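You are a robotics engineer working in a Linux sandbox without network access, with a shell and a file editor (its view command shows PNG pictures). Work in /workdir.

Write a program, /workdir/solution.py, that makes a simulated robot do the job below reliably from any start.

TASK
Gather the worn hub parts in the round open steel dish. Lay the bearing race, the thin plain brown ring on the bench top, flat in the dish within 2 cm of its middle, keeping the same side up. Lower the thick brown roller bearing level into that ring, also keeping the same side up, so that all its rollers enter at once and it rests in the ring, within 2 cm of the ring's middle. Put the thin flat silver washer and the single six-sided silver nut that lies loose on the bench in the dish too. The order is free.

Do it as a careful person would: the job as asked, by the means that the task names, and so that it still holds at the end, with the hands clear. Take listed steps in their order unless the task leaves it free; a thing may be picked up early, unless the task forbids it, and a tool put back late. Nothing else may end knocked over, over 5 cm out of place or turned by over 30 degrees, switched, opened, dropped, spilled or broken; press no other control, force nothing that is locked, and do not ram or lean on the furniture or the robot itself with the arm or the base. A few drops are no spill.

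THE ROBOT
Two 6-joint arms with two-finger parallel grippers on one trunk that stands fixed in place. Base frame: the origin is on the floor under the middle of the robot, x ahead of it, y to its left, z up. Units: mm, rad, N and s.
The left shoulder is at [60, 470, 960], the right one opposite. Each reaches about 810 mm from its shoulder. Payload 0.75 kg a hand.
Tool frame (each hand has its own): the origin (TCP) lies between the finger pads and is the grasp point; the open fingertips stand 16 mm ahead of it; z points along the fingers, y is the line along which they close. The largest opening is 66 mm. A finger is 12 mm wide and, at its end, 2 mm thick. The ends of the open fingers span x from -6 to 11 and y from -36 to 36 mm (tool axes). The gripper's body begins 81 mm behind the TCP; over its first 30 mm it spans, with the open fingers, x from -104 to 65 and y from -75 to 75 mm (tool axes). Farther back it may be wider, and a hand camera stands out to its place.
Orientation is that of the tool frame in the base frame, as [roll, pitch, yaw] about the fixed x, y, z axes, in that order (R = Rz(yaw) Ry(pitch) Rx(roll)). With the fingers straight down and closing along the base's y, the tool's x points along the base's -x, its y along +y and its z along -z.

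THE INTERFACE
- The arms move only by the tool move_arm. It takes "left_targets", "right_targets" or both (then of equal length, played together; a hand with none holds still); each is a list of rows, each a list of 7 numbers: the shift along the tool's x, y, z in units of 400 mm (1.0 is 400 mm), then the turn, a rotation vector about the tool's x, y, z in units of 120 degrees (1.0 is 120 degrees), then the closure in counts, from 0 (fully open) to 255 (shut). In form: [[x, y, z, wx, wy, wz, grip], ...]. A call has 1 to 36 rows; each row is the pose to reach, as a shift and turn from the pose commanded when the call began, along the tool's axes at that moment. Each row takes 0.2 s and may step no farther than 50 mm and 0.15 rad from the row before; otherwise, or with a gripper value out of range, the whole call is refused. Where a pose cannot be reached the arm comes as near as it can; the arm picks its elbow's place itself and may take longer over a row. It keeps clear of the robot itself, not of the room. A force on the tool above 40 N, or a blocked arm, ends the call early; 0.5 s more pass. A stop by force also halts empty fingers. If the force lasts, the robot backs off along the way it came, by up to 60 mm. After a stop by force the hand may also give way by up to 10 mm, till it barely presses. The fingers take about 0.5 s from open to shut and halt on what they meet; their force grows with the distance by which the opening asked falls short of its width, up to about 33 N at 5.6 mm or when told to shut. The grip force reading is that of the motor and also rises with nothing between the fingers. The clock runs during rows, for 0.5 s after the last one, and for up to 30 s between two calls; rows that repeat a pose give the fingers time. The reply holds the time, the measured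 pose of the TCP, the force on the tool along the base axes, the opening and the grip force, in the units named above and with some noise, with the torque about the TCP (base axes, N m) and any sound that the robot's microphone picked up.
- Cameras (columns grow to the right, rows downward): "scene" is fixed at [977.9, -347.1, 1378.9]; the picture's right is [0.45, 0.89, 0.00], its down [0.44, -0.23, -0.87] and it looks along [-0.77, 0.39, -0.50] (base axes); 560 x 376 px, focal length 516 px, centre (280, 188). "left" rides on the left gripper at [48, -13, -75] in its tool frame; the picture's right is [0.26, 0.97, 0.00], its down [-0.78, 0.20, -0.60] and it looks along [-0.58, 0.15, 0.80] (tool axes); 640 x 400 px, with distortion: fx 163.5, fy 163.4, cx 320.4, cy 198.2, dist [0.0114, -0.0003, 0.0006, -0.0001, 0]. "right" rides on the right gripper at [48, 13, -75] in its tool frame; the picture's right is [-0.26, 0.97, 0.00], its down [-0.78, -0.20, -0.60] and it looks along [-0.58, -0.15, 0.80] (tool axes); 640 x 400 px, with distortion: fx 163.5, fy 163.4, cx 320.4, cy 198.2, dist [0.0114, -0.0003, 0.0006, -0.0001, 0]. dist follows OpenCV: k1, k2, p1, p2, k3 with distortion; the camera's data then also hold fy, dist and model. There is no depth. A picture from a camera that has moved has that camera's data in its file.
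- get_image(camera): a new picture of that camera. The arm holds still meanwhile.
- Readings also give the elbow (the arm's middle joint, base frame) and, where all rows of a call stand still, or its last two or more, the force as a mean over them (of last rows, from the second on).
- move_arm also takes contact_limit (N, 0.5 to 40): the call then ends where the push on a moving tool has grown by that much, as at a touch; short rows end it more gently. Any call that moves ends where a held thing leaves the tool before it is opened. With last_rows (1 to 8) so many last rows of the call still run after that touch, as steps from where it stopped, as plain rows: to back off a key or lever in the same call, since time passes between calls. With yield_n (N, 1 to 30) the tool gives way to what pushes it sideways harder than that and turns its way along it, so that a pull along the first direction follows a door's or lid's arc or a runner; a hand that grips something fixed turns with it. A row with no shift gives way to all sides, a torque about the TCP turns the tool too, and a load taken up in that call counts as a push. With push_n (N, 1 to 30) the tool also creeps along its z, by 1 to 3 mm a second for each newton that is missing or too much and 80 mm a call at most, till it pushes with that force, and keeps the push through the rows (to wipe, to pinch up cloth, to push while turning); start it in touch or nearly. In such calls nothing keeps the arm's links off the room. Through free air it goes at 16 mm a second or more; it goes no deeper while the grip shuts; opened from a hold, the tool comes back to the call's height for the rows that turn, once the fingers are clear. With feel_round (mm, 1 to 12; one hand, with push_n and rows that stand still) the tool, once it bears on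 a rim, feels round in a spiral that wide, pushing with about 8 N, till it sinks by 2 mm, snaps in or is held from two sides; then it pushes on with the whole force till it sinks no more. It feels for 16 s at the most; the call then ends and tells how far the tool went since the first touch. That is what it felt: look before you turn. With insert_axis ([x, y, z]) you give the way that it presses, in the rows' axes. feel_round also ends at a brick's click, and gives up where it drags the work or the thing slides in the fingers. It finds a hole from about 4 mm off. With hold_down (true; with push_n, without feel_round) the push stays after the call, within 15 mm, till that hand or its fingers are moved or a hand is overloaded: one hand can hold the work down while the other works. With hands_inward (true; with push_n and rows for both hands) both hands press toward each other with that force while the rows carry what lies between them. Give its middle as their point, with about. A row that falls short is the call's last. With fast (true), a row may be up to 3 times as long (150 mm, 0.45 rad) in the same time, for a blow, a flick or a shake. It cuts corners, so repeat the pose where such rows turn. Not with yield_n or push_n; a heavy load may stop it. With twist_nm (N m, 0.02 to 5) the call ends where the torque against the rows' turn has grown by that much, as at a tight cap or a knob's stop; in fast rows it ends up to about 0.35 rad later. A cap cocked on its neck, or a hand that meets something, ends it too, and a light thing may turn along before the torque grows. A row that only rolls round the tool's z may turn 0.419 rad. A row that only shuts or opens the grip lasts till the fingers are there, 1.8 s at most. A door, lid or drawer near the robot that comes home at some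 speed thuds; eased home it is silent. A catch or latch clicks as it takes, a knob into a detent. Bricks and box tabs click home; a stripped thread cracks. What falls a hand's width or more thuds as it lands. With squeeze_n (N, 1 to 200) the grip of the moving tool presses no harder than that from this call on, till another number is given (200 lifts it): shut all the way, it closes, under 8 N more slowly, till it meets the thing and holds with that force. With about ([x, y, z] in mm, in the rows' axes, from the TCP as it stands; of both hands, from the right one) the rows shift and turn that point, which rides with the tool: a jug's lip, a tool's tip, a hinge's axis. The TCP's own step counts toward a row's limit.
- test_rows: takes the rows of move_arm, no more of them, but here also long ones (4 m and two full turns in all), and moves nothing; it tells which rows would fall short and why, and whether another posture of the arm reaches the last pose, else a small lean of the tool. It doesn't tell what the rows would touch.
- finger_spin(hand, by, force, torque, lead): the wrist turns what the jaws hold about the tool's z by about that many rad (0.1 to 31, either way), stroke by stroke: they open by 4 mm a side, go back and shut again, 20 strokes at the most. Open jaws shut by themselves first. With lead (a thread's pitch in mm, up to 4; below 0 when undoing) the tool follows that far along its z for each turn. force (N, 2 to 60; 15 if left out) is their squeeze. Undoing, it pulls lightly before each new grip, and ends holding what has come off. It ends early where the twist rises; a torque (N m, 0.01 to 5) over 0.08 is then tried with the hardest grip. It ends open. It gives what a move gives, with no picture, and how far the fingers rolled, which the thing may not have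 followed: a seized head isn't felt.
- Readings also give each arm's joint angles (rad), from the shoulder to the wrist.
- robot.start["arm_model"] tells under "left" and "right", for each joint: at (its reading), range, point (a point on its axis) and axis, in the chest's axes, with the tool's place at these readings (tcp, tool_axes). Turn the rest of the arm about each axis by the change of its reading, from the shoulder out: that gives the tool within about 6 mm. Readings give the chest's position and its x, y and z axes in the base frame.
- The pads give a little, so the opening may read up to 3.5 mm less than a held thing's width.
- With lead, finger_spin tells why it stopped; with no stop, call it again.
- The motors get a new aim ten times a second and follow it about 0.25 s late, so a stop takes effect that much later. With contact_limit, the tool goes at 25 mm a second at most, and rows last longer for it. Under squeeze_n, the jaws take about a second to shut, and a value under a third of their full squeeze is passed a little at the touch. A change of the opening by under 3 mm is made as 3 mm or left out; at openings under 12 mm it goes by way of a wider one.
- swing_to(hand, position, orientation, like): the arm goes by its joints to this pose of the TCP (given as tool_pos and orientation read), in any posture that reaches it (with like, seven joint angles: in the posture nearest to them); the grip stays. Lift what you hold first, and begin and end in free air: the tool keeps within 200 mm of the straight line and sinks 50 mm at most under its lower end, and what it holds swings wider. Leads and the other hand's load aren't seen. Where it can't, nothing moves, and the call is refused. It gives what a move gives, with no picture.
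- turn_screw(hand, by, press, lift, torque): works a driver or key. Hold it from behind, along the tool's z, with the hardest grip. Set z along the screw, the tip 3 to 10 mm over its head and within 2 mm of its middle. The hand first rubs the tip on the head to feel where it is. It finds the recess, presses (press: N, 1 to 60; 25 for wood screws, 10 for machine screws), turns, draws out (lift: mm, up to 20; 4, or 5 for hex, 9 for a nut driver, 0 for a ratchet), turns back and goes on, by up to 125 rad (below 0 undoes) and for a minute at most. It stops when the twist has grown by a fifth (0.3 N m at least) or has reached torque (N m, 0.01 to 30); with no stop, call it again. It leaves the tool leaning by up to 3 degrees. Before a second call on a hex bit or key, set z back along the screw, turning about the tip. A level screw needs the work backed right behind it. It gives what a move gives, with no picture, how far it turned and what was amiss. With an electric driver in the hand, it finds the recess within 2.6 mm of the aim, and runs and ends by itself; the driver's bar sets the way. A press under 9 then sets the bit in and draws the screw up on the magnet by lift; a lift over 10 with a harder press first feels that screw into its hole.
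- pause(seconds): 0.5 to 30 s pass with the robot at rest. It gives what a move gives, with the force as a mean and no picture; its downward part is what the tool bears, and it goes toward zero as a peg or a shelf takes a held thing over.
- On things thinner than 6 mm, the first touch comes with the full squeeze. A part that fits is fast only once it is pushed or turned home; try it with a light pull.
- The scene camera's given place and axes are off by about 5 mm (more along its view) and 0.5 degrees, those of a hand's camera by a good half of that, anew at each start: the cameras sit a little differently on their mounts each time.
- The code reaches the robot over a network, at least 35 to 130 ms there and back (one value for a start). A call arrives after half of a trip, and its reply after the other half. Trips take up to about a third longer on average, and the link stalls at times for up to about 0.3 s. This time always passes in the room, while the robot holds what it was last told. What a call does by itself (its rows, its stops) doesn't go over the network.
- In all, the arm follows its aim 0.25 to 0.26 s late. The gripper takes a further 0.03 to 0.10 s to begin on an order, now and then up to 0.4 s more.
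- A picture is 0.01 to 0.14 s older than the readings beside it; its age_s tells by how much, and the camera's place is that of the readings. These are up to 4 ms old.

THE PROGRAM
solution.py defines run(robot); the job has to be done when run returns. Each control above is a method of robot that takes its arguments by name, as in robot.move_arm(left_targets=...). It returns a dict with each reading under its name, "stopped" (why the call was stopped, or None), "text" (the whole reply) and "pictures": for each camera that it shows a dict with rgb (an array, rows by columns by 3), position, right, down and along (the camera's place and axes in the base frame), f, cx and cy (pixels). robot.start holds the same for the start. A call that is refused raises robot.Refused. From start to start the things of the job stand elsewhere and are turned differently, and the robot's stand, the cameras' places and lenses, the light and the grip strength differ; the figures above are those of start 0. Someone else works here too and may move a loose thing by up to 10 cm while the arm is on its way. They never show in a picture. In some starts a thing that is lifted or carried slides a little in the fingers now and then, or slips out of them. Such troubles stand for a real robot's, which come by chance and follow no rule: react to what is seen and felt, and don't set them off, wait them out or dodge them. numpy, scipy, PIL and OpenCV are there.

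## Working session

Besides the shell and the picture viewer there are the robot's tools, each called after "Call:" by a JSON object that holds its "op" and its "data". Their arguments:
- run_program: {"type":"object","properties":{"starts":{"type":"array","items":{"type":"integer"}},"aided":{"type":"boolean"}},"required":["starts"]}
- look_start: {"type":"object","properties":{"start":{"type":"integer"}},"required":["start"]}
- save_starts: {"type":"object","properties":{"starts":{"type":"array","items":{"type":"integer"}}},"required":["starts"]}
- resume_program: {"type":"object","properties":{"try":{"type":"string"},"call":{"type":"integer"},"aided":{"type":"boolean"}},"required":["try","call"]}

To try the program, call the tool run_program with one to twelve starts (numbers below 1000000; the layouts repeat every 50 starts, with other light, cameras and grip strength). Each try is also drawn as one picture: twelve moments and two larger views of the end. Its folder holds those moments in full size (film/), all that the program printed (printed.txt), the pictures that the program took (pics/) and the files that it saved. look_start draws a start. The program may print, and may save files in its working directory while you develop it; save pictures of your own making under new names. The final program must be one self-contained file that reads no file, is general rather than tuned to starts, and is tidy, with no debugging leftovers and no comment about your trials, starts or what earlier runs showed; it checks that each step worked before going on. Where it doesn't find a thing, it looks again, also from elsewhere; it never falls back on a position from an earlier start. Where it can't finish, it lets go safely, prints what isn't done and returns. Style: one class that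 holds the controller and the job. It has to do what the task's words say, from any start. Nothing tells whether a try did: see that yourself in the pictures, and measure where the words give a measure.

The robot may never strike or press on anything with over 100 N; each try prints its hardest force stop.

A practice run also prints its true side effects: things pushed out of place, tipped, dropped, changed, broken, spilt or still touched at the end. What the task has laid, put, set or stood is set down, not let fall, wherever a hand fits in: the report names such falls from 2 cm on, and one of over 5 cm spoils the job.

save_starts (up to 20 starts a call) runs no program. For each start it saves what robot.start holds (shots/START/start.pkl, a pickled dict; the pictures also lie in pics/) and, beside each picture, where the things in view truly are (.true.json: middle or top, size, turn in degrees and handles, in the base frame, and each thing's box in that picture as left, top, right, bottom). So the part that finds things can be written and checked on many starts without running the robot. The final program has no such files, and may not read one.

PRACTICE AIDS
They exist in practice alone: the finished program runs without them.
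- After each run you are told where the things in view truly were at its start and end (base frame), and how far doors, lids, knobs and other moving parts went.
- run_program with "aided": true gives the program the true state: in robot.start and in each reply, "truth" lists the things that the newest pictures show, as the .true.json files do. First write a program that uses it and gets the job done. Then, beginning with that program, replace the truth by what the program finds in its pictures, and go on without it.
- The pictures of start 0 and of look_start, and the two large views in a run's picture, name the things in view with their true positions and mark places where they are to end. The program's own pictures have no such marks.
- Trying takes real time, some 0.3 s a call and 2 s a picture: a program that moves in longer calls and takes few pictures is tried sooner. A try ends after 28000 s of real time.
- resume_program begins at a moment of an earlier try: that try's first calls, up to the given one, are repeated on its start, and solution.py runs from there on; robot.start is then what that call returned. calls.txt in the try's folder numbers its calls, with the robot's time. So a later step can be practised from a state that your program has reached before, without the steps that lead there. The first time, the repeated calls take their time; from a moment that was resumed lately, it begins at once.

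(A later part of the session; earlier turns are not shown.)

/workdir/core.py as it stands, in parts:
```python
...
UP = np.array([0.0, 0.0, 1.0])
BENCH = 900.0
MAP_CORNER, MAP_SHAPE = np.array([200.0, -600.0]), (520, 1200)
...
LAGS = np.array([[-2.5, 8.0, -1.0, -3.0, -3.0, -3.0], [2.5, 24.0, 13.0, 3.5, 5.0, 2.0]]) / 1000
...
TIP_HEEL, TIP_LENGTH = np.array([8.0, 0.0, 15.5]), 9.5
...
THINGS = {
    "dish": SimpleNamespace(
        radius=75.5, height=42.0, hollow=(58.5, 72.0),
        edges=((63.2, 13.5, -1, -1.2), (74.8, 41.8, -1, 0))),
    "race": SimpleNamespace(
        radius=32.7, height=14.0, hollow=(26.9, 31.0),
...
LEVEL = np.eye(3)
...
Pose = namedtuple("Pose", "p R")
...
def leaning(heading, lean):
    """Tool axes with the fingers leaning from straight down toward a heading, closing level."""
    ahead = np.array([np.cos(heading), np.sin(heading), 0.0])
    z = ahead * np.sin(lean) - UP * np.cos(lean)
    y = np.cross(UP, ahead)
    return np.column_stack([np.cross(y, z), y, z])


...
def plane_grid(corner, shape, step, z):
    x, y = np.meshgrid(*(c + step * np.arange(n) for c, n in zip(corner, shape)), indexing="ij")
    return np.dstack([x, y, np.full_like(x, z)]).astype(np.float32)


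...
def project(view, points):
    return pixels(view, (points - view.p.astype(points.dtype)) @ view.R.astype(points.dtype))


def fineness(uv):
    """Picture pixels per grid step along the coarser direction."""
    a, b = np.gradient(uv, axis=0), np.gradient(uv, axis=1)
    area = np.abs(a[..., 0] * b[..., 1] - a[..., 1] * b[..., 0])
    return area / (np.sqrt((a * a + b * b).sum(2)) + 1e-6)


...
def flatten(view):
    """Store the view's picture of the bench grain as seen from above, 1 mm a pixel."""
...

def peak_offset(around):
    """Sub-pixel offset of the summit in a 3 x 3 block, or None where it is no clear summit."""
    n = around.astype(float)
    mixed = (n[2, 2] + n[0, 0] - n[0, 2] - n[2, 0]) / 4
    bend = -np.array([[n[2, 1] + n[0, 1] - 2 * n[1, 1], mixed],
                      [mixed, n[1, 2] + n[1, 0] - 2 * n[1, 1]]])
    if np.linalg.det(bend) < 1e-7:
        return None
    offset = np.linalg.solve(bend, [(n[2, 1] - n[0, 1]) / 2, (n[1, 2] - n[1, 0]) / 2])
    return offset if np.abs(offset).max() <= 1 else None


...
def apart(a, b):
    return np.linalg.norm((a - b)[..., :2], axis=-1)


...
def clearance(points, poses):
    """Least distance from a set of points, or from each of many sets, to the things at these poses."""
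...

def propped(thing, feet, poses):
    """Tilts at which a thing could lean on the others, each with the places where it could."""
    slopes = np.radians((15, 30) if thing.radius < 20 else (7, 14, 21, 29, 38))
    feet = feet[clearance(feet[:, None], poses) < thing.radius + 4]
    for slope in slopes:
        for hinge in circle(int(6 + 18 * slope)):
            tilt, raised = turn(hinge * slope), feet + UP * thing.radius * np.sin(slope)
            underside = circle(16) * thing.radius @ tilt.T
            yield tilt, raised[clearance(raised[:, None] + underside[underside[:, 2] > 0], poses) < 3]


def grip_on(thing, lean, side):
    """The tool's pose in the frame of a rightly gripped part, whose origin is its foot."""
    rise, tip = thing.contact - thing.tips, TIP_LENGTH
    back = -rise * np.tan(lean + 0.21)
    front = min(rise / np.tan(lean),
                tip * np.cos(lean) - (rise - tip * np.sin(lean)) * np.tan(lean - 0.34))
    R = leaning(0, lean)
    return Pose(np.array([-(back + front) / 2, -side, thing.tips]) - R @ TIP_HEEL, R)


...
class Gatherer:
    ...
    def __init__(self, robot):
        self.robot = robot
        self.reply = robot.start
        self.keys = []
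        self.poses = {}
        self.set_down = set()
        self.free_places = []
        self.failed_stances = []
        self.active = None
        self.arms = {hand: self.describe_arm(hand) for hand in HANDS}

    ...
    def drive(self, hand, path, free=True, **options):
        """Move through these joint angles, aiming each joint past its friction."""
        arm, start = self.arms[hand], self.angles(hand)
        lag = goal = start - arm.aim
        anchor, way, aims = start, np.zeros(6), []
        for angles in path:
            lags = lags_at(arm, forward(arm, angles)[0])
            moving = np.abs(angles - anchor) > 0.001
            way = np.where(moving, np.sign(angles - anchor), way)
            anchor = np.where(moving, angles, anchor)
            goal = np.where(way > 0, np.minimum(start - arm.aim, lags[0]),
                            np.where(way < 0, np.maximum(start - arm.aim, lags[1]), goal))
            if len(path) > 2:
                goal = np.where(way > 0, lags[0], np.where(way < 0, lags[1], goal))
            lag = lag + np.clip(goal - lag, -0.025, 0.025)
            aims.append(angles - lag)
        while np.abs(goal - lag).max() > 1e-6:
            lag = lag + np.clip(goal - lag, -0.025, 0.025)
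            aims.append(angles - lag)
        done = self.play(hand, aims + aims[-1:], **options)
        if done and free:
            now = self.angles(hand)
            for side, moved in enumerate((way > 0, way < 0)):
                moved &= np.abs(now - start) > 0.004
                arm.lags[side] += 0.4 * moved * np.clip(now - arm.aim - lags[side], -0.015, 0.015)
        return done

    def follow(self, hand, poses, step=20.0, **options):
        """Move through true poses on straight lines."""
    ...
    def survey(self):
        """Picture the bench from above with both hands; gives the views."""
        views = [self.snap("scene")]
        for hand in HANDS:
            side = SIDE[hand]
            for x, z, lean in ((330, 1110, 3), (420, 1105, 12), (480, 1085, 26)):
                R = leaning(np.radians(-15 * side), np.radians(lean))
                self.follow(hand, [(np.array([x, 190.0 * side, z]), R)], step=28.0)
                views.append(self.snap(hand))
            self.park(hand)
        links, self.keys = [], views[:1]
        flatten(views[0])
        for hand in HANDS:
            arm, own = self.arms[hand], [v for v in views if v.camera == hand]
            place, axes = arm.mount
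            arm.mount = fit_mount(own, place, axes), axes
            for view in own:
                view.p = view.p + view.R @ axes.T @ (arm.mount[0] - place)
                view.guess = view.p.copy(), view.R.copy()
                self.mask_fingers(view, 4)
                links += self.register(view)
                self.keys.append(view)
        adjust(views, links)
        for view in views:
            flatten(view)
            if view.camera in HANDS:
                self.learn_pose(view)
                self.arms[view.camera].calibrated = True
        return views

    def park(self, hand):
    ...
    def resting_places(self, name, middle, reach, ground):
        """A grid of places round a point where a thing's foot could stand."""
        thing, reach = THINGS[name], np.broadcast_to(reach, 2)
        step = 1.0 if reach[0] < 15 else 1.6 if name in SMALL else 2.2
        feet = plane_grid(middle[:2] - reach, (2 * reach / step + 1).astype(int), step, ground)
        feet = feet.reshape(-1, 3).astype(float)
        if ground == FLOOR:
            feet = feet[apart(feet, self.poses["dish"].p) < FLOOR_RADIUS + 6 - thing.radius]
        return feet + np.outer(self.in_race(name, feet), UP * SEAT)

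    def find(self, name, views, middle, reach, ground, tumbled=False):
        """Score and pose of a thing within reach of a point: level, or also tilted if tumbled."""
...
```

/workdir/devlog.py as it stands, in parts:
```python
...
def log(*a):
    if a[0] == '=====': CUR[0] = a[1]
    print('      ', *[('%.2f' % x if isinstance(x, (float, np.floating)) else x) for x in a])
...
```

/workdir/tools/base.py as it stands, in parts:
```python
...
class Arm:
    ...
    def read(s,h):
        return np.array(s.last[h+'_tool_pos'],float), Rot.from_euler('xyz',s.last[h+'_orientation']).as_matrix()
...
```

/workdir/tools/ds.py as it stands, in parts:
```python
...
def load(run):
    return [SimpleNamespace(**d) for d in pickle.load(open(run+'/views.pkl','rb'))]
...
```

```bash
cd /workdir && sed -n 800,1200p core.py; cat devlog.py inject.py; cat tools/ev.py; cat tools/lg.sh
```

```text
        hand = min(HANDS, key=lambda h: apart(point, self.arms[h].shoulder) - 120 * (h == self.active))
        way = (point - self.arms[hand].shoulder)[:2]
        lean = np.interp(np.linalg.norm(way), (450, 750), (0.05, 0.6))
        R = leaning(np.arctan2(way[1], way[0]) + skew, lean)
        self.travel(hand, Pose(np.r_[point[:2] - 110 * R[:2, 2] - 25 * way / np.linalg.norm(way), 1040], R))
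        return self.look(hand)

    def hunt(self, name, around=None):
        """Look for a lost thing: round where it was, in the dish, then all over the bench."""
        self.poses.pop(name, None)
        self.set_down.discard(name)
        grounds = (BENCH, FLOOR) if "dish" in self.poses else (BENCH,)
        stations = [] if around is None else [around]
        stations += [self.poses["dish"].p] if "dish" in self.poses else []
        stations += [np.array([x, y, BENCH]) for y in (-60, -320, 180) for x in (330.0, 540.0)]
        best = CLEAR - 0.1, None
        for point in stations:
            views = [self.view_of(point, skew) for skew in (0.4, -0.4)]
            self.track_all(views[-1], None)
            for tumbled in (False, name != "dish"):
                finds = [self.find(name, views, point, 140, ground, tumbled) for ground in grounds]
                best = max([best] + finds, key=lambda found: found[0])
                if best[0] > SURE:
                    break
            if best[0] > SURE:
                break
        if best[1] is not None:
            self.poses[name] = best[1]
        return name in self.poses

    # ---- planning ----

    def goals(self, name, among=ORDER):
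        """Poses in the dish where the part may be set down among the others, each with a cost."""
        if name == "bearing":
            return [(Pose(self.poses["race"].p + UP * SEAT, LEVEL), 0.0)]
        size, middle = THINGS[name].radius, np.r_[self.poses["dish"].p[:2], FLOOR]
        others = [(self.poses[n].p, THINGS[n].radius) for n in among if n != name and self.inside(n)]
        if name == "race":
            rings = [(radius, 0, (radius / 9) ** 2) for radius in (1, 6, 9, 12)]
        else:
            rings = [(FLOOR_RADIUS - 4 - size - inset, lift, 0.6 * inset + 0.8 * lift)
                     for inset in (0, 3, 6) for lift in (0, 6, 12)]
        goals = []
        for radius, lift, cost in rings:
            for goal in middle + radius * circle(24):
                gap = min([apart(goal, p) - r - size for p, r in others] + [10])
                spread = max([apart(goal, p) for p, _ in others] + [0]) * (name in SMALL)
                if gap > 0:
                    goals.append((Pose(goal + UP * lift, LEVEL),
                                  cost + (spread / 40) ** 2 + ((10 - gap) / 3.5) ** 2))
        return sorted(goals, key=lambda goal: goal[1])

    def spare_goals(self, name):
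        """Places on the bench that parts were taken from, the better the nearer to both hands."""
        others = {n: pose for n, pose in self.poses.items() if n != name}
        return [(Pose(p, LEVEL), abs(p[1]) / 20) for p in self.free_places
                if clearance(p + circle(12) * THINGS[name].radius, others) > 12]

    def stance(self, hand, name, goals, grip, opening, rise):
        """The cheapest way for a hand with this grip to have the part at one of the goals."""
        arm, best = self.arms[hand], SimpleNamespace(cost=np.inf)
        points = hand_points(hand, THINGS[name].held[0], opening)
        others = {n: pose for n, pose in self.poses.items() if n != name}
        if goals and self.in_race(name, goals[0][0].p):
            del others["race"]
        for goal, extra in goals:
            toward = np.arctan2(*(goal.p - arm.shoulder)[1::-1])
            for skew in SKEWS:
                cost = extra + 2.5 * skew ** 2 + 1.5 * np.arccos(-grip.R[2, 2])
                if cost >= best.cost:
                    break
                p, R = holding(goal, toward + skew, grip)
                cost += max(strain(arm, p, R), strain(arm, p + UP * rise, R))
                cost += sum(6 for q, S in self.failed_stances
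                            if apart(p, q) < 20 and np.linalg.norm(turn_of(R.T @ S)) < 0.3)
                if cost < best.cost:
                    gap = clearance(p + points @ R.T, others)
                    cost += (max(0, 9 - gap) / 2) ** 2 + TOO_TIGHT * (gap < 1.5)
                if cost < best.cost:
                    best = SimpleNamespace(cost=cost, hand=hand, goal=goal, grip=grip,
                                           heading=toward + skew, tool=Pose(p, R))
        return best

    def lying(self, name):
        """A part's pose for gripping: upright for a nut on its side, clear of the race for a bearing."""
        p, R = self.poses[name]
        if slope_of(self.poses[name]) > 60:
            return Pose(p + R[:, 2] * THINGS[name].height / 2 - UP * THINGS[name].radius, LEVEL)
        return Pose(p + UP * 1.5 * self.in_race(name, p), R)

    def plan(self, name, goals):
        """The cheapest pair of stances, at the part and at a goal, with its cost."""
        thing, best = THINGS[name], (np.inf, None, None)
        rise = 44 if self.inside(name) else 30
        for hand in HANDS:
            for side in thing.sides:
                grips = [grip_on(thing, lean, side) for lean in LEANS]
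                picks = [self.stance(hand, name, [(self.lying(name), 0)], grip, thing.opening, rise)
                         for grip in grips]
                if min(pick.cost for pick in picks) == np.inf:
                    continue
                puts = [self.stance(hand, name, goals, grip, thing.release, 40) for grip in grips]
                for lean, pick in zip(LEANS, picks):
                    for other_lean, put in zip(LEANS, puts):
                        cost = pick.cost + put.cost
                        if name == "washer":
                            cost += 4 * abs(lean - other_lean) + 8 * lean ** 2
                        if cost < best[0] and (name == "washer" or lean == other_lean):
                            best = cost, pick, put
        log("plan", name, best[0], best[1] and (best[1].hand, np.degrees(np.arccos([-best[1].grip.R[2, 2], -best[2].grip.R[2, 2]])), "%.1f %.1f" % (best[1].cost, best[2].cost)))
        return best

    # ---- handling ----

    def within_reach(self, hand, pose):
        """The pose, drawn in toward the shoulder as far as the arm needs."""
        arm = self.arms[hand]
        wrist = pose.p - arm.hand_length * pose.R[:, 2] - arm.shoulder
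        out, room = np.hypot(*wrist[:2]), np.sqrt(580 ** 2 - wrist[2] ** 2)
        return Pose(pose.p - np.r_[wrist[:2], 0] * max(0, 1 - room / out), pose.R)

    def travel(self, hand, pose):
        """Take an empty hand to a pose above everything, with the other one out of the way."""
        if self.active not in (None, hand):
            self.park(self.active)
        self.active = hand
        for _ in range(3):
            if self.follow(hand, [self.within_reach(hand, pose)], step=25.0):
                return

    def back_off(self, hand):
        """Draw the hand up and back from the work, and open it."""
        p, R = self.pose(hand)
        up = np.r_[p[:2], max(p[2], min(p[2] + 36, CARRY + 16))]
        away = self.within_reach(hand, Pose(up + UP * 14 - 60 * R[:, 2], R))
        if not self.follow(hand, [(up, R), away], step=12.0):
            self.follow(hand, [away], step=12.0)
        self.set_fingers(hand, OPEN)

    def let_go(self, hand, opening):
        """Open the fingers, first lowering whatever is still between them until it bears."""
        p, R = self.pose(hand)
        while self.arms[hand].closure == 255 and self.width(hand) > 1.5 and p[2] > BENCH + 24:
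            self.follow(hand, [(p - UP * 8, R)], step=4.0, free=False)
            if self.pose(hand).p[2] > p[2] - 3:
                break
            p = np.r_[p[:2], self.pose(hand).p[2]]
        self.set_fingers(hand, max(opening, self.width(hand) + 5))

    def holds(self, hand, name):
        least, most = THINGS[name].held
        return self.arms[hand].closure == 255 and least < self.width(hand) < most

    def undisturbed(self, before):
        return all(apart(self.poses[name].p, p) < 8 and self.poses[name].R[:, 2] @ R[:, 2] > 0.99
                   for name, (p, R) in before.items())

    def pick(self, name, stance):
        """Close in on a part, looking at it twice, and grip it; True if it is held."""
        thing, hand, before = THINGS[name], stance.hand, dict(self.poses)
        p, R = stance.tool
        self.travel(hand, Pose(np.r_[p[:2], max(p[2] + 30, CARRY)] - 60 * R[:, 2], R))
        for close in (False, True):
            if close:
                self.settle(hand, p + UP * 28, R, across=2.5, upright=5)
            seen = self.track_all(self.look(hand), name)
            if not seen or not self.undisturbed(before):
                if close:
                    self.back_off(hand)
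                if not seen:
                    self.hunt(name, around=self.poses[name].p)
                return False
            p, R = holding(self.lying(name), stance.heading, stance.grip)
        self.set_fingers(hand, thing.opening)
        above = p + UP * 4 * (name == "washer")
        self.follow(hand, [(above, R)], step=8.0)
        if self.pose(hand).p[2] < above[2] + 7:
            self.settle(hand, above, R, across=1.6, upright=1.8, tries=4)
            if name == "washer":
                self.follow(hand, [(p - UP * 4, R)], step=3.0, free=False)
            self.set_fingers(hand, 0)
            log("closed", self.width(hand), self.reply[hand + "_grip_force"], self.pose(hand).p - p)
            if self.holds(hand, name):
                return True
            self.set_fingers(hand, thing.opening)
        self.failed_stances.append(Pose(p, R))
        self.back_off(hand)
        self.hunt(name, around=self.poses[name].p)
        return False

    def carry(self, hand, stance):
        """Lift the held part and bring it over its goal, rising to clear the dish's rim."""
        (p, R), (end, end_R) = self.pose(hand), stance.tool
        top = end[2] - stance.goal.p[2] + CARRY
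        low = np.r_[p[:2], max(p[2], top - CARRY + BENCH + 30)]
        over = np.r_[end[:2], top]
        share = max(0.0, 1 - 200 / (apart(over, p) + 1))
        between = np.r_[(p + share * (over - p))[:2], top], R @ turn(share * turn_of(R.T @ end_R))
        return self.follow(hand, ([(low, R)] if share > 0.1 else []) + [between, (over, end_R)], step=15.0)

    def lower(self, name, stance, come_what_may):
        """From over its goal, look, aim and lower the held part; True once it stands there."""
        hand, to_dish = stance.hand, stance.goal.p[2] > BENCH + 5
        for close in (False, True):
            if not self.holds(hand, name):
                return False
            view, before = self.look(hand), dict(self.poses)
            stance.grip = self.measure_grip(name, view, stance.grip)
            seen = self.track_all(view, "dish") or self.track("dish", self.scene_view())
            if to_dish and name == "bearing":
                stance.goal = self.goals(name)[0][0]
            p, R = holding(stance.goal, stance.heading, stance.grip)
            ready = self.undisturbed(before) and strain(self.arms[hand], p, R) < np.inf
            if not (come_what_may or ready and (seen or close or not to_dish)):
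                return False
            if not close:
                self.settle(hand, p + UP * (CARRY - stance.goal.p[2]), R, across=3.5, upright=8)
                self.settle(hand, p + UP * (15 if name == "bearing" else 8), R, across=1.6, upright=3.5)
        if apart(self.pose(hand).p, p) > 2.5:
            self.settle(hand, np.r_[p[:2], self.pose(hand).p[2]], R, across=1.6, upright=3.5)
        self.follow(hand, [(p - UP * 2.5, R)], step=4.0, free=False)
        log("down", self.pose(hand).p - p)
        return self.holds(hand, name) and (come_what_may or self.pose(hand).p[2] < p[2] + 6.5)

    def put(self, name, stance):
        """Set the held part down at its goal, or else on the bench; False if it is lost."""
        thing, hand = THINGS[name], stance.hand
        for attempt in range(6):
            self.carry(hand, stance)
            if self.lower(name, stance, come_what_may=attempt == 5):
                self.set_fingers(hand, max(thing.release, self.width(hand) + 5))
                self.poses[name] = Pose(np.r_[stance.goal.p[:2], min(stance.goal.p[2], FLOOR)], LEVEL)
                return True
            if not self.holds(hand, name):
                break
            again = self.stance(hand, name, self.goals(name), stance.grip, thing.release, 40)
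            if again.cost > TOO_TIGHT or attempt > 2:
                again = self.stance(hand, name, self.spare_goals(name), stance.grip, thing.release, 40)
            stance = again if again.cost < np.inf else stance
        self.let_go(hand, thing.release)
        return False

    def confirm(self, name, hand):
        """Whether a part is seen where it was set down, from here or from either side."""
        return self.track_all(self.look(hand), name) or any(
            self.track_all(self.view_of(self.poses[name].p, skew), name) for skew in (0.4, -0.4))

    def move(self, name, aside):
        """One try at taking a part to its place, or aside to where it can be gripped anew."""
        cost, pick, put = self.plan(name, [] if aside else self.goals(name))
        if cost > TOO_TIGHT and not aside and self.lies_well(name):
            self.set_down.add(name)
            return
        if cost > TOO_TIGHT:
            relay = self.plan(name, self.spare_goals(name))
            if relay[0] < cost - 30 and apart(relay[2].goal.p, self.poses[name].p) > 30:
                cost, pick, put = relay
        if pick is None or not self.pick(name, pick):
            return
        if not self.inside(name):
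            self.free_places.append(np.r_[self.poses[name].p[:2], BENCH])
        del self.poses[name]
        self.set_down.discard(name)
        placed = self.put(name, put)
        last = self.pose(pick.hand).p
        self.back_off(pick.hand)
        found = placed and self.confirm(name, pick.hand) or self.hunt(name, around=last)
        if placed and found and self.inside(name):
            self.set_down.add(name)

    def lies_well(self, name):
        """Whether a part lies as it should; a small one also has to leave room for the race."""
        if not self.inside(name):
            return False
        pose = self.poses[name]
        if name == "race":
            most = 19.0 if self.inside("bearing") else 16.5
            return slope_of(pose) < 4 and apart(pose.p, self.poses["dish"].p) < most
        if name == "bearing":
            return (self.lies_well("race") and slope_of(pose) < 6
                    and apart(pose.p, self.poses["race"].p) < 4)
        so_far = SMALL[:SMALL.index(name) + 1]
        return self.inside("race") or any(cost < 6 for _, cost in self.goals("race", so_far))

    def missing(self):
        return [name for name in ORDER if not (name in self.set_down and self.lies_well(name))]

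    def gather(self):
        views = self.survey()
        for name in THINGS:
            score, pose = self.find(name, views, WORK_MIDDLE, WORK_REACH, BENCH)
            if score > CLEAR:
                self.poses[name] = pose
        tries = Counter()
        while "dish" in self.poses or self.hunt("dish"):
            missing = self.missing()
            due = [name for name in missing
                   if tries[name] < 12 and (name != "bearing" or "race" not in missing)]
            if not due:
                break
            name = due[0]
            tries[name] += 1
            aside = name == "race" and self.inside("bearing")
            log("=====", "bearing" if aside else name, tries[name], aside)
            if name in self.poses:
                self.move("bearing" if aside else name, aside)
            elif not self.hunt(name):
                tries[name] += 5

    def run(self):
        try:
            self.gather()
        except self.robot.Refused as refusal:
            print("The robot refused a move:", refusal)
            if self.active:
                self.let_go(self.active, 0)
                self.back_off(self.active)
        if self.active:
            self.park(self.active)
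        missing = self.missing()
        print("Not in place: " + ", ".join(missing) if missing else "All parts are in the dish.")


import pickle, time
np.set_printoptions(precision=1, suppress=True, linewidth=200)
VIEWS = []; CUR = ['']
def slim(v):
    return {k: x for k, x in vars(v).items() if k not in ('grain', 'valid', 'detail', 'field')}
def truth(robot_reply, name):
    for t in robot_reply.get('truth', []):
        if t['name'] == name: return np.array(t['centre'])
class Spy:
    def __init__(s, robot): s.r = robot; s.start = robot.start; s.Refused = robot.Refused; s.truth = {t['name']: t for t in robot.start.get('truth', [])}; s.n = 0
    def __getattr__(s, name):
        def call(**kw):
            r = getattr(s.r, name)(**kw); s.n += 1
            for t in r.get('truth', []): s.truth[t['name']] = t
            if r['stopped']: print('   STOP', s.n, name, r['stopped'])
            for k in r:
                if 'sound' in k or 'heard' in k: print('   SOUND', s.n, k, r[k])
            return r
        return call
_snap = Gatherer.snap
def snap(self, camera):
    v = _snap(self, camera); v.call = self.robot.n; v.mounts = {h: self.arms[h].mount for h in HANDS}; v.poses = {k: tuple(x) for k, x in self.poses.items()}; v.tag = ' '.join([f.name for f in __import__('traceback').extract_stack() if f.name in ('survey', 'pick', 'put', 'hunt', 'move', 'confirm')][-1:] + [CUR[0]]); v.truth = {k: dict(t) for k, t in self.robot.truth.items()}; VIEWS.append(v)
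    if len(VIEWS) > 9: VIEWS[-3] = SimpleNamespace(**slim(VIEWS[-3]))
    return v
Gatherer.snap = snap
def _report(self, hand, what, p1, R1):
    p, R = self.pose(hand); arm = self.arms[hand]
    print('  %3d t%.0f' % (self.robot.n, self.reply['time_s']), hand[0], what, p1, 'err', p - p1, np.degrees(turn_of(R @ R1.T)), 'el %.2f' % self.angles(hand)[2], 'F', np.round(self.reply[hand + '_wrist_force']).astype(int), 'w', self.width(hand), self.reply[hand + '_grip_force'], np.round(1000 * arm.lags[:, 1:3].T).astype(int).tolist())
_follow = Gatherer.follow
def follow(self, hand, poses, *a, **kw):
    r = _follow(self, hand, poses, *a, **kw); _report(self, hand, 'to', *poses[-1]); return r
Gatherer.follow = follow
_nudge = Gatherer.nudge
def nudge(self, hand, p, R, *a, **kw):
    r = _nudge(self, hand, p, R, *a, **kw); _report(self, hand, 'nu', p, R); return r
Gatherer.nudge = nudge
_look = Gatherer.look
def look(self, hand, *a, **kw):
    t = time.process_time(); v = _look(self, hand, *a, **kw); arm = self.arms[hand]
    print('  %3d look' % self.robot.n, hand[0], 'sup', v.support, 'shift', arm.shift, 'twist', np.degrees(turn_of(arm.twist)), 'cpu %.1f' % (time.process_time() - t)); return v
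Gatherer.look = look
def dump():
    pickle.dump([slim(v) for v in VIEWS], open('views.pkl', 'wb'))

def log(*a):
    if a[0] == '=====': CUR[0] = a[1]
    print('      ', *[('%.2f' % x if isinstance(x, (float, np.floating)) else x) for x in a])
def run(robot):
    import builtins, traceback; out = open('out.txt', 'w'); _p = builtins.print; builtins.print = lambda *a, **k: _p(*a, file=out, flush=True)
    g = Gatherer(Spy(robot))
    try:
        g.run()
    except Exception:
        _p(traceback.format_exc()); print(traceback.format_exc())
    finally:
        dump(); builtins.print = _p; _p(open('out.txt').read().splitlines()[-1])

FULL = dict(dish='parts dish', race='worn bearing race', bearing='used outer wheel bearing', washer='flat washer', nut='large hex nut')
_hunt = Gatherer.hunt
def hunt(self, name, around=None):
    r = _hunt(self, name, around); t = self.robot.truth.get(FULL[name], {})
    print('   HUNT', name, self.poses[name].p if r else None, '%.0f' % slope_of(self.poses[name]) if r else '', 'TRUE', t.get('centre'), t.get('tilt'), t.get('foot_top_z')); return r
Gatherer.hunt = hunt


_carry = Gatherer.carry
_rng = np.random.default_rng()
DROPS = Counter(washer=1, nut=1, race=1, bearing=1)
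def carry(self, hand, stance):
    name = CUR[0]
    if DROPS[name] > 0 and stance.goal.p[2] > BENCH + 5 and self.holds(hand, name):
        DROPS[name] -= 1
        p = self.pose(hand).p; d = (p - stance.tool.p) * [1, 1, 0]; n = np.linalg.norm(d)
        off = d / (n + 1e-6) * min(n, _rng.uniform(0, 85)) + np.r_[_rng.normal(0, 3, 2), 0]
        _carry(self, hand, SimpleNamespace(tool=Pose(stance.tool.p + off, stance.tool.R), goal=stance.goal))
        print('   INJECT', name, off, 'from dish', apart(stance.goal.p + off, self.poses['dish'].p))
        self.set_fingers(hand, self.width(hand) + 9); self.set_fingers(hand, 0)
        return False
    return _carry(self, hand, stance)
Gatherer.carry = carry
import sys,glob,pickle,numpy as np,re
NAMES=dict(dish='parts dish',race='worn bearing race',bearing='used outer wheel bearing',washer='flat washer',nut='large hex nut')
for run in sorted(sum([glob.glob('/workdir/runs/%s*'%a) for a in sys.argv[1:]],[])):
    try: V=pickle.load(open(run+'/views.pkl','rb'))
    except Exception: print(run,'no views'); continue
    out=open(run+'/out.txt').read()
    t=V[-1]['truth']; s=''
    if t:
        d=np.array(t[NAMES['dish']]['centre']); r=np.array(t[NAMES['race']]['centre'])
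        for n in list(NAMES)[1:]:
            c=np.array(t[NAMES[n]]['centre'])
            s+=' %s d%.0f r%.0f z%.0f t%s |'%(n,np.linalg.norm((c-d)[:2]),np.linalg.norm((c-r)[:2]),c[2],t[NAMES[n]]['tilt'])
    print(run.split('/')[-1],s,''.join(m[0] for m in re.findall(r'===== (\w+)',out)),'slips',out.count('left the tool'),'stops',out.count('STOP')-out.count('left the tool'),'hunts',sum('hunt' in v['tag'] for v in V)//2,out.splitlines()[-1][:30])
#!/bin/bash
# lg.sh RUN : compact log, finds of the current target only
awk '/=====/{cur=$2} /look/{next} /find/{ if($2!=cur && !($3>10 && $4>0.5)) next } {print}' /workdir/runs/$1/out.txt | sed 's/ \[\[.*//; s/  */ /g' | tail -n +9
```

```bash
cd /workdir && cat exp_washer.py; ls runs | tail -30; /usr/bin/env python3 - <<'E'
import glob,re,numpy as np
L=[]
for f in sorted(glob.glob('runs/01[0-2]*/out.txt')):
    a=[list(map(int,m)) for m in re.findall(r'\[\[(-?\d+), (-?\d+)\], \[(-?\d+), (-?\d+)\]\]',open(f).read())]
    if a:
        a=np.array(a); print(f,a.min(0),a.max(0))
E
```

```text
def gather(self):
    rng = np.random.default_rng()
    views = self.survey()
    for name in THINGS:
        self.poses[name] = self.find(name, views, WORK_MIDDLE, WORK_REACH, BENCH)[1]
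    self.goals = lambda name, among=None: [(Pose(np.r_[self.poses['dish'].p[:2] + [5, 0], FLOOR], LEVEL), 0.0)]
    CUR[0] = 'washer'
    for k in range(4):
        if not self.inside('washer'): self.move('washer', False)
    thing = THINGS['washer']; hand = self.active; arm = self.arms[hand]
    for trial in range(60):
        if 'washer' not in self.poses or not self.inside('washer'): break
        if apart(self.poses['washer'].p, self.poses['dish'].p) > 22:
            self.set_fingers(hand, OPEN, squeeze_n=200); self.back_off(hand); self.move('washer', False); hand = self.active; arm = self.arms[hand]; continue
        lean = rng.choice([13, 20, 27, 33]); ahead = rng.uniform(-7, 8); side = rng.uniform(-3, 3); squeeze = rng.choice([6, 200])
        grip = Pose(np.array([-ahead, side, 0]) - leaning(0, np.radians(lean)) @ TIP_HEEL, leaning(0, np.radians(lean)))
        heading = np.arctan2(*(self.poses['washer'].p - arm.shoulder)[1::-1])
        p, R = holding(self.poses['washer'], heading, grip)
        if strain(arm, p, R) > 5: continue
        self.settle(hand, p + UP * 35, R, across=4, upright=8)
        if not self.track('washer', self.look(hand), True):
            self.back_off(hand); self.hunt('washer', p); hand = self.active; arm = self.arms[hand]; continue
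        w = self.poses['washer']
        if apart(w.p, self.poses['dish'].p) > 24: continue
        p, R = holding(w, heading, grip)
        self.follow(hand, [(p + UP * 4, R)], step=8.0); self.settle(hand, p + UP * 4, R, across=2.5, upright=1.8, tries=2)
        self.follow(hand, [(p - UP * 4, R)], step=3.0, free=False)
        q, S = self.pose(hand); heel = turn(UP * -heading) @ (w.p - q - S @ TIP_HEEL); roll = np.degrees(np.arcsin(S[2, 1]))
        self.set_fingers(hand, 0, squeeze_n=float(squeeze)); w1 = self.width(hand); rise = self.pose(hand).p[2] - q[2]; f = self.reply[hand + '_grip_force']
        if w1 > 5: self.follow(hand, [(p + UP * 14, R), (p - UP * 2, R)], step=5.0, free=False)
        print('TRIAL lean %d squeeze %3d ahead %5.1f side %4.1f z %4.1f roll %4.1f width %4.1f %4.1f force %4.1f rise %4.1f' % (lean, squeeze, heel[0], heel[1], -heel[2], roll, w1, self.width(hand), f, rise))
        self.set_fingers(hand, 40)
Gatherer.gather = gather
008_start5
008_start6
008_start8
009_start1
009_start2
009_start9
010_start0
010_start10
010_start3
010_start4
010_start6
010_start9
011_start0
011_start4
011_start5
011_start6
011_start7
011_start9
012_start0
012_start11
012_start12
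012_start13
012_start5
012_start8
013_start14
013_start15
013_start16
013_start17
014_start14
014_start17
runs/010_start0/out.txt [ 8 18 -3 11] [15 25  8 28]
runs/010_start10/out.txt [ 8 21 -5  9] [19 34  4 18]
runs/010_start3/out.txt [ 5 20 -3 12] [19 34  9 21]
runs/010_start4/out.txt [ 8 21 -6 11] [14 27  2 13]
runs/010_start6/out.txt [ 9 22 -5 10] [20 34  1 18]
runs/010_start9/out.txt [ 6 21 -3 11] [16 29  8 24]
runs/011_start0/out.txt [ 8 17 -3  7] [17 28 17 35]
runs/011_start4/out.txt [ 8 21 -2 11] [15 32 10 30]
runs/011_start5/out.txt [ 8 24 -3 13] [11 27  3 23]
runs/011_start6/out.txt [ 9 23 -3 11] [19 32  3 24]
runs/011_start7/out.txt [ 6 23 -2 11] [18 34  8 28]
runs/011_start9/out.txt [ 7 23 -6 11] [21 31  4 18]
runs/012_start0/out.txt [ 8 20 -4  4] [34 48 26 49]
runs/012_start11/out.txt [ 8 22 -4 10] [14 30  7 23]
runs/012_start12/out.txt [ 7 24 -3 12] [17 34  9 23]
runs/012_start13/out.txt [ 6 23 -6 12] [19 33  7 26]
runs/012_start5/out.txt [ 8 22 -3 13] [17 29  9 28]
runs/012_start8/out.txt [ 8 22 -7 11] [20 31  7 26]
```

```bash
cd /workdir && cat tools/d6.py tools/ds.py; grep -h "find washer 140" runs/014*/out.txt runs/013_start17/out.txt | sort -k4 -n -r | awk '{print}' | head -40; grep -h HUNT runs/014*/out.txt runs/013_start17/out.txt
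```

```text
import sys,time
from ds import *
import core
from multiprocessing import Pool
core.log=lambda *a:None
def cases(run,every):
    V=load(run); out=[]; k=0
    for v in V[7:]:
        if not v.truth: continue
        v.field=core.edge_field(v.rgb)
        g=Gatherer.__new__(Gatherer); g.poses={}; good=[]
        for n,(p,R) in v.poses.items():
            t=v.truth.get(NAMES[n])
            if t is None: continue
            c=np.array(t['centre'])
            if apart(c,p)<9 and t['tilt']<5 and R[2,2]>0.99: g.poses[n]=Pose(p,LEVEL); good.append(n)
            else: g.poses[n]=Pose(c-UP*THINGS[n].height/2,LEVEL)
        if 'dish' not in good: continue
        for n in good:
            if n=='dish' or not g.in_sight(n,v): continue
            k+=1
            if k%every: continue
            p=g.poses[n]; gr=g.ground_of(n)
            ts,_=g.find(n,[v],p.p,6,gr)
            w=SimpleNamespace(**vars(v)); w.mask=v.mask&~outline(v,THINGS[n],p,[0,THINGS[n].height],3)
            fs=[g.find(n,[w],p.p,125,G,tb) for G in (BENCH,FLOOR) for tb in (False,True)]
            out.append((run[-10:],v.call,n,gr,ts,*[f[0] for f in fs]))
    return out
def f(r): return cases(r,int(sys.argv[1]))
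if __name__=='__main__':
    t=time.time()
    runs=sorted(sum([glob.glob('/workdir/runs/%s*'%a) for a in sys.argv[2:]],[]))
    R=sum(Pool(2).map(f,runs,1),[])
    pickle.dump(R,open('/tmp/d6.pkl','wb'))
    np.set_printoptions(precision=2,suppress=True)
    for n in ORDER:
        for G in (BENCH,FLOOR):
            a=np.array([r[4] for r in R if r[2]==n and r[3]==G])
            if len(a): print(n,G,len(a),'true',np.percentile(a,[0,5,25,50,90]))
        a=np.array([r[5:] for r in R if r[2]==n])
        print('   false 50/90/100: bench',np.percentile(a[:,0],[50,90,100]),'tum',np.percentile(a[:,1],[50,90,100]),'dish',np.percentile(a[:,2],[50,90,100]),'tum',np.percentile(a[:,3],[50,90,100]))
    print('time',time.time()-t)
import pickle, sys, glob, numpy as np, cv2
from types import SimpleNamespace
sys.path.insert(0,'/workdir')
from core import *
NAMES=dict(race='worn bearing race',bearing='used outer wheel bearing',washer='flat washer',nut='large hex nut',dish='parts dish')
def load(run):
    return [SimpleNamespace(**d) for d in pickle.load(open(run+'/views.pkl','rb'))]
def crop(v,c,z,half,step):
    n=int(2*half/step)
    g=plane_grid(np.array(c[:2])-half,(n,n),step,z)
    uv=project(v,g)
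    im=cv2.remap(v.rgb,uv,None,cv2.INTER_CUBIC)
    return im
       find washer 140 1.28 [336.6 -24.9 900. ] 0.00
       find washer 140 0.89 [472.6 -63.5 914. ] 0.00
       find washer 140 0.88 [ 631.2 -490.6  900. ] 0.00
       find washer 140 0.72 [540.6 -30.2 914. ] 0.00
       find washer 140 0.70 [541.2 -30.1 914. ] 0.00
       find washer 140 0.61 [502.9   0.7 914. ] 0.00
       find washer 140 0.61 [502.9   0.7 914. ] 0.00
       find washer 140 0.54 [502.8   0.9 914. ] 0.00
       find washer 140 0.54 [502.8   0.9 914. ] 0.00
       find washer 140 0.50 [ 675.1 -409.9  900. ] 0.00
       find washer 140 0.50 [ 675.1 -409.9  900. ] 0.00
       find washer 140 0.49 [502.7   0.7 914. ] 0.00
       find washer 140 0.49 [502.7   0.7 914. ] 0.00
       find washer 140 0.49 [ 759.6 -364.5  900. ] 0.00
       find washer 140 0.49 [ 759.6 -364.5  900. ] 0.00
       find washer 140 0.47 [ 676.7 -408.9  900. ] 0.00
       find washer 140 0.47 [ 676.7 -408.9  900. ] 0.00
       find washer 140 0.47 [ 676.3 -409.1  900. ] 0.00
       find washer 140 0.47 [ 676.3 -409.1  900. ] 0.00
       find washer 140 0.45 [ 676.3 -409.2  900. ] 0.00
       find washer 140 0.45 [ 676.3 -409.2  900. ] 0.00
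       find washer 140 0.45 [ 665.9 -436.2  900. ] 0.00
       find washer 140 0.45 [ 665.9 -436.2  900. ] 0.00
       find washer 140 0.42 [ 635.1 -479.2  900. ] 0.00
       find washer 140 0.42 [ 635.1 -479.2  900. ] 0.00
       find washer 140 0.41 [551.1  40.3 905.4] 30.64
       find washer 140 0.41 [550.5  41.2 906.9] 31.02
       find washer 140 0.40 [372.3 219.2 900. ] 0.00
       find washer 140 0.40 [372.3 219.2 900. ] 0.00
       find washer 140 0.39 [550.8  40.3 905.9] 31.83
       find washer 140 0.39 [372.2 219.1 900. ] 0.00
       find washer 140 0.39 [372.2 219.1 900. ] 0.00
       find washer 140 0.39 [372.2 218.9 900. ] 0.00
       find washer 140 0.39 [372.2 218.9 900. ] 0.00
       find washer 140 0.39 [371.9 219.2 900. ] 0.00
       find washer 140 0.39 [371.9 219.2 900. ] 0.00
       find washer 140 0.39 [ 760.5 -369.3  900. ] 0.00
       find washer 140 0.39 [ 760.5 -369.3  900. ] 0.00
       find washer 140 0.38 [372.1 219.  900. ] 0.00
       find washer 140 0.38 [372.1 219.  900. ] 0.00
   HUNT washer [502.9   0.7 914. ] 0 TRUE None None None
   HUNT washer [336.6 -24.9 900. ] 0 TRUE None None None
   HUNT washer [541.2 -30.1 914. ] 0 TRUE None None None
   HUNT washer [540.6 -30.2 914. ] 0 TRUE None None None
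   HUNT washer [472.6 -63.5 914. ] 0 TRUE None None None
   HUNT washer [ 675.1 -409.9  900. ] 0 TRUE [241.0, 188.0, 1.0] 180 [0.0, 2.0]
   HUNT washer [ 676.3 -409.2  900. ] 0 TRUE [241.0, 188.0, 1.0] 180 [0.0, 2.0]
   HUNT washer [ 676.7 -408.9  900. ] 0 TRUE [241.0, 188.0, 1.0] 180 [0.0, 2.0]
   HUNT washer [ 759.6 -364.5  900. ] 0 TRUE [241.0, 188.0, 1.0] 180 [0.0, 2.0]
   HUNT washer [ 631.2 -490.6  900. ] 0 TRUE [241.0, 188.0, 1.0] 180 [0.0, 2.0]
   HUNT washer [ 676.3 -409.1  900. ] 0 TRUE [241.0, 188.0, 1.0] 180 [0.0, 2.0]
   HUNT nut [512.5 -25.5 914. ] 0 TRUE [512.0, -25.0, 919.0] 0 [914.0, 925.0]
   HUNT race [505.5 -15.5 914. ] 0 TRUE [505.0, -16.0, 921.0] 0 [914.0, 928.0]
   HUNT bearing None  TRUE [487.0, -124.0, 926.0] 74 [892.0, 960.0]
   HUNT bearing None  TRUE [487.0, -124.0, 926.0] 74 [892.0, 960.0]
   HUNT bearing None  TRUE [487.0, -124.0, 926.0] 74 [892.0, 960.0]
```

```bash
cd /workdir && cat > tools/d8.py <<'E'
import sys
from ds import *
import core
def bare(views):
    grid=plane_grid(MAP_CORNER,np.array(MAP_SHAPE)//4,4.0,BENCH)
    out=np.zeros(grid.shape[:2],bool); ims=[]
    for v in views:
        uv=project(v,grid)
        valid=(cv2.remap(v.mask,uv,None,cv2.INTER_NEAREST)>0)&(fineness(uv)>0.8)
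        top=cv2.remap(cv2.GaussianBlur(v.rgb,(0,0),1),uv,None,cv2.INTER_LINEAR)
        red,green,blue=cv2.split(np.log(top.astype(np.float32)+12))
        warm=red-blue
        m=np.median(warm[valid])
        out|=valid&(np.abs(warm-m)<0.4*m)
        ims.append(top*valid[...,None])
    return out,ims,m
rows=[]
for run in sys.argv[1:]:
    V=load('/workdir/runs/'+run)[:7]
    b,ims,m=bare(V[1:]); print(run,m)
    top=np.concatenate([ims[1][:,:150],ims[4][:,150:]],1)
    rows.append(np.concatenate([top,np.dstack([b*255]*3).astype(np.uint8)],1))
cv2.imwrite('/tmp/o.png',cv2.resize(np.concatenate(rows,0),None,fx=2,fy=2,interpolation=cv2.INTER_NEAREST)[...,::-1])
E
cd tools && python3 d8.py 013_start17 013_start14 012_start11 012_start0 012_start5
```

```text
013_start17 0.1677227
013_start14 0.17768097
012_start11 0.17395306
012_start0 0.22721672
012_start5 0.24613333
```

View /tmp/o.png

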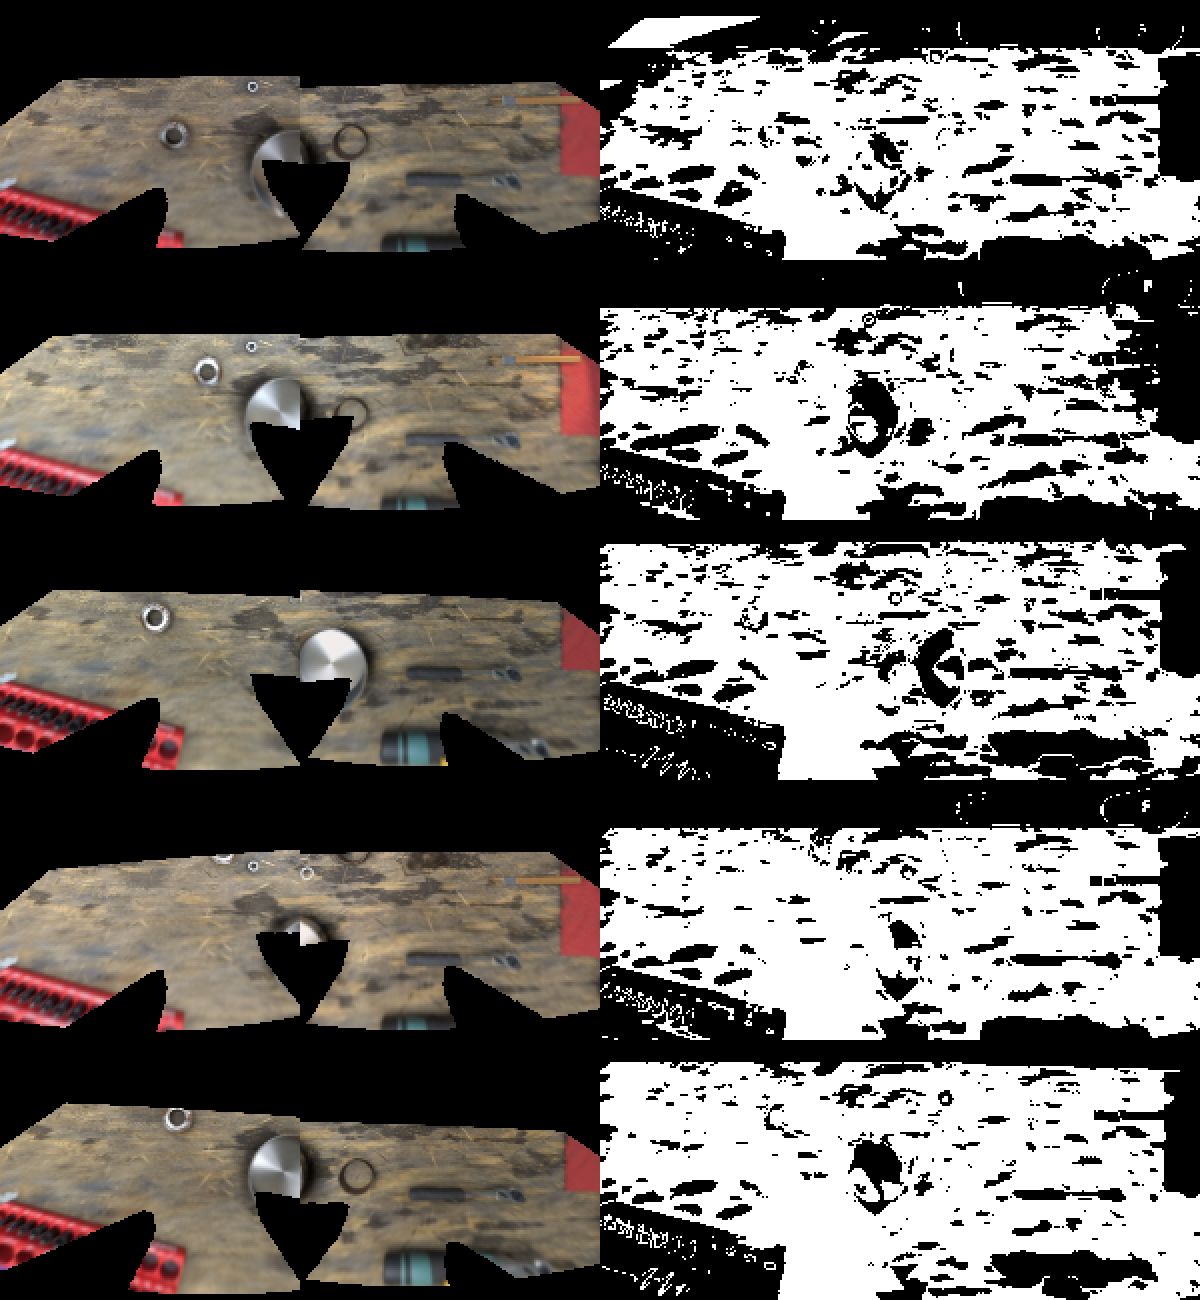

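```bash
cd /workdir && cp core.py tools/core_v3.py && python3 - <<'E'
s=open('core.py').read()
def rep(a,b):
    global s
    assert s.count(a)==1,(s.count(a),a)
    s=s.replace(a,b)
rep('''    R = leaning(0, lean)
    return Pose(np.array([-(back + front) / 2, -side, thing.tips]) - R @ TIP_HEEL, R)
''','''    ahead = (back + front) / 2 if thing.tips else np.interp(lean, (0.1, 0.35), (1.5, -1.0))
    R = leaning(0, lean)
    return Pose(np.array([-ahead, -side, thing.tips]) - R @ TIP_HEEL, R)
''')
rep('''np.clip(now - arm.aim - lags[side], -0.015, 0.015)
''','''np.clip(now - arm.aim - lags[side], -0.015, 0.015)
            drift = arm.lags - np.clip(arm.lags, LAGS - 0.008, LAGS + 0.016)
            arm.lags, arm.aim = arm.lags - drift, arm.aim + drift.mean(0)
''')
rep('''np.sqrt(580 ** 2 - wrist[2] ** 2)''','''np.sqrt(max(580 ** 2 - wrist[2] ** 2, 200 ** 2))''')
rep('''def peak_offset(around):''','''def clutter_map(views):
    """A map of the bench that marks the red socket tray, whose sockets pass for small parts."""
    grid, marks = plane_grid(MAP_CORNER, MAP_SHAPE, 1.0, BENCH), np.zeros(MAP_SHAPE, np.uint8)
    for view in views:
        red, green, _ = cv2.split(cv2.remap(view.rgb, project(view, grid), None, cv2.INTER_LINEAR))
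        marks |= view.valid & (red > 2.0 * green + 20)
    marks = cv2.morphologyEx(marks, cv2.MORPH_CLOSE, np.ones((45, 45), np.uint8))
    return cv2.dilate(cv2.erode(marks, np.ones((9, 9), np.uint8)), np.ones((25, 25), np.uint8))


def peak_offset(around):''')
rep('''        self.keys = []
''','''        self.keys = []
        self.clutter = None
''')
rep('''                self.arms[view.camera].calibrated = True
''','''                self.arms[view.camera].calibrated = True
        self.clutter = clutter_map(views[1:])
''')
rep('''FLOOR_RADIUS + 6 - thing.radius]
''','''FLOOR_RADIUS + 6 - thing.radius]
        else:
            feet = feet[map_coordinates(self.clutter, (feet[:, :2] - MAP_CORNER).T, order=0, cval=1) == 0]
''')
rep('''def propped(thing, feet, poses):
    """Tilts at which a thing could lean on the others, each with the places where it could."""
    slopes = np.radians((15, 30) if thing.radius < 20 else (7, 14, 21, 29, 38))
    feet = feet[clearance(feet[:, None], poses) < thing.radius + 4]
''','''def propped(thing, feet, poses):
    """Tilts at which a thing could rest on the others, each with the places where it could."""
    for name in set(poses) - {"dish"}:
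        on_top = feet[apart(feet, poses[name].p) < THINGS[name].radius]
        yield LEVEL, on_top * [1, 1, 0] + UP * (poses[name].p[2] + THINGS[name].height)
    slopes = np.radians((15, 30) if thing.radius < 20 else (7, 14, 21, 29, 38))
    feet = feet[clearance(feet[:, None], poses) < thing.radius + 4]
''')
open('core.py','w').write(s)
E
cat > tools/d8.py <<'E'
import sys
from ds import *
import core
rows=[]
for run in sys.argv[1:]:
    V=load('/workdir/runs/'+run)[1:7]
    for v in V: core.flatten(v)
    m=core.clutter_map(V)
    grid=plane_grid(MAP_CORNER,MAP_SHAPE,1.0,BENCH)
    t=[cv2.remap(V[k].rgb,project(V[k],grid),None,cv2.INTER_LINEAR) for k in (2,5)]
    top=np.concatenate([t[0][:,:600],t[1][:,600:]],1)
    top[m>0]=top[m>0]//2+np.array([0,120,0],np.uint8)
    rows.append(top[::2,::2])
rows=[np.concatenate(rows[k:k+2],1) for k in range(0,len(rows),2)]
cv2.imwrite('/tmp/o.png',np.concatenate(rows,0)[...,::-1])
E
cd tools && python3 d8.py 013_start17 013_start14 012_start11 012_start0 012_start5 012_start8 012_start12 012_start13; cd ..; python3 - <<'E'
import glob,json,numpy as np,collections
P=collections.defaultdict(list)
for f in glob.glob('/workdir/shots/*/pics/*scene*.true.json'):
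    t=json.load(open(f))
    t=t if isinstance(t,list) else t.get('things',t)
    for x in t: P[x['name']].append(x.get('centre') or x.get('top'))
for k,v in P.items():
    v=np.array(v,float); print(k,len(v),v.min(0),v.max(0))
E
```

```text
worn bearing race 30 [306. -47. 907.] [521. 259. 907.]
dish 30 [ 426. -183.  914.] [583. 120. 914.]
used outer wheel bearing 30 [ 285. -410.  908.] [532. -30. 908.]
flat washer 30 [ 260. -192.  901.] [400. 246. 901.]
parts dish 30 [ 426. -183.  921.] [583. 120. 921.]
large hex nut 30 [ 320. -200.  905.] [420.  50. 905.]
hand ratchet 25 [500. 218. 910.] [550. 468. 910.]
battery pack 10 [630.  99. 921.] [680. 349. 921.]
grease brush 22 [348. 363. 904.] [448. 613. 904.]
hand ratchet drive square 12 [500. 310. 921.] [550. 410. 921.]
cordless ratchet trigger 8 [630. 190. 946.] [680. 440. 946.]
deep socket 28 [ 644. -464.  935.] [ 669. -150.  935.]
short socket 35 [ 568. -550.  918.] [ 641. -246.  918.]
cordless ratchet 7 [630. 239. 921.] [680. 489. 921.]
red shop rag 14 [380. 529. 903.] [480. 779. 903.]
hub dust cap 25 [560. 530. 920.] [630. 720. 920.]
hand ratchet reverse lever 10 [496. 281. 919.] [546. 381. 919.]
cordless ratchet drive square 11 [630. 350. 931.] [680. 400. 931.]
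cordless ratchet reverse lever 2 [626. 319. 929.] [676. 369. 929.]
```

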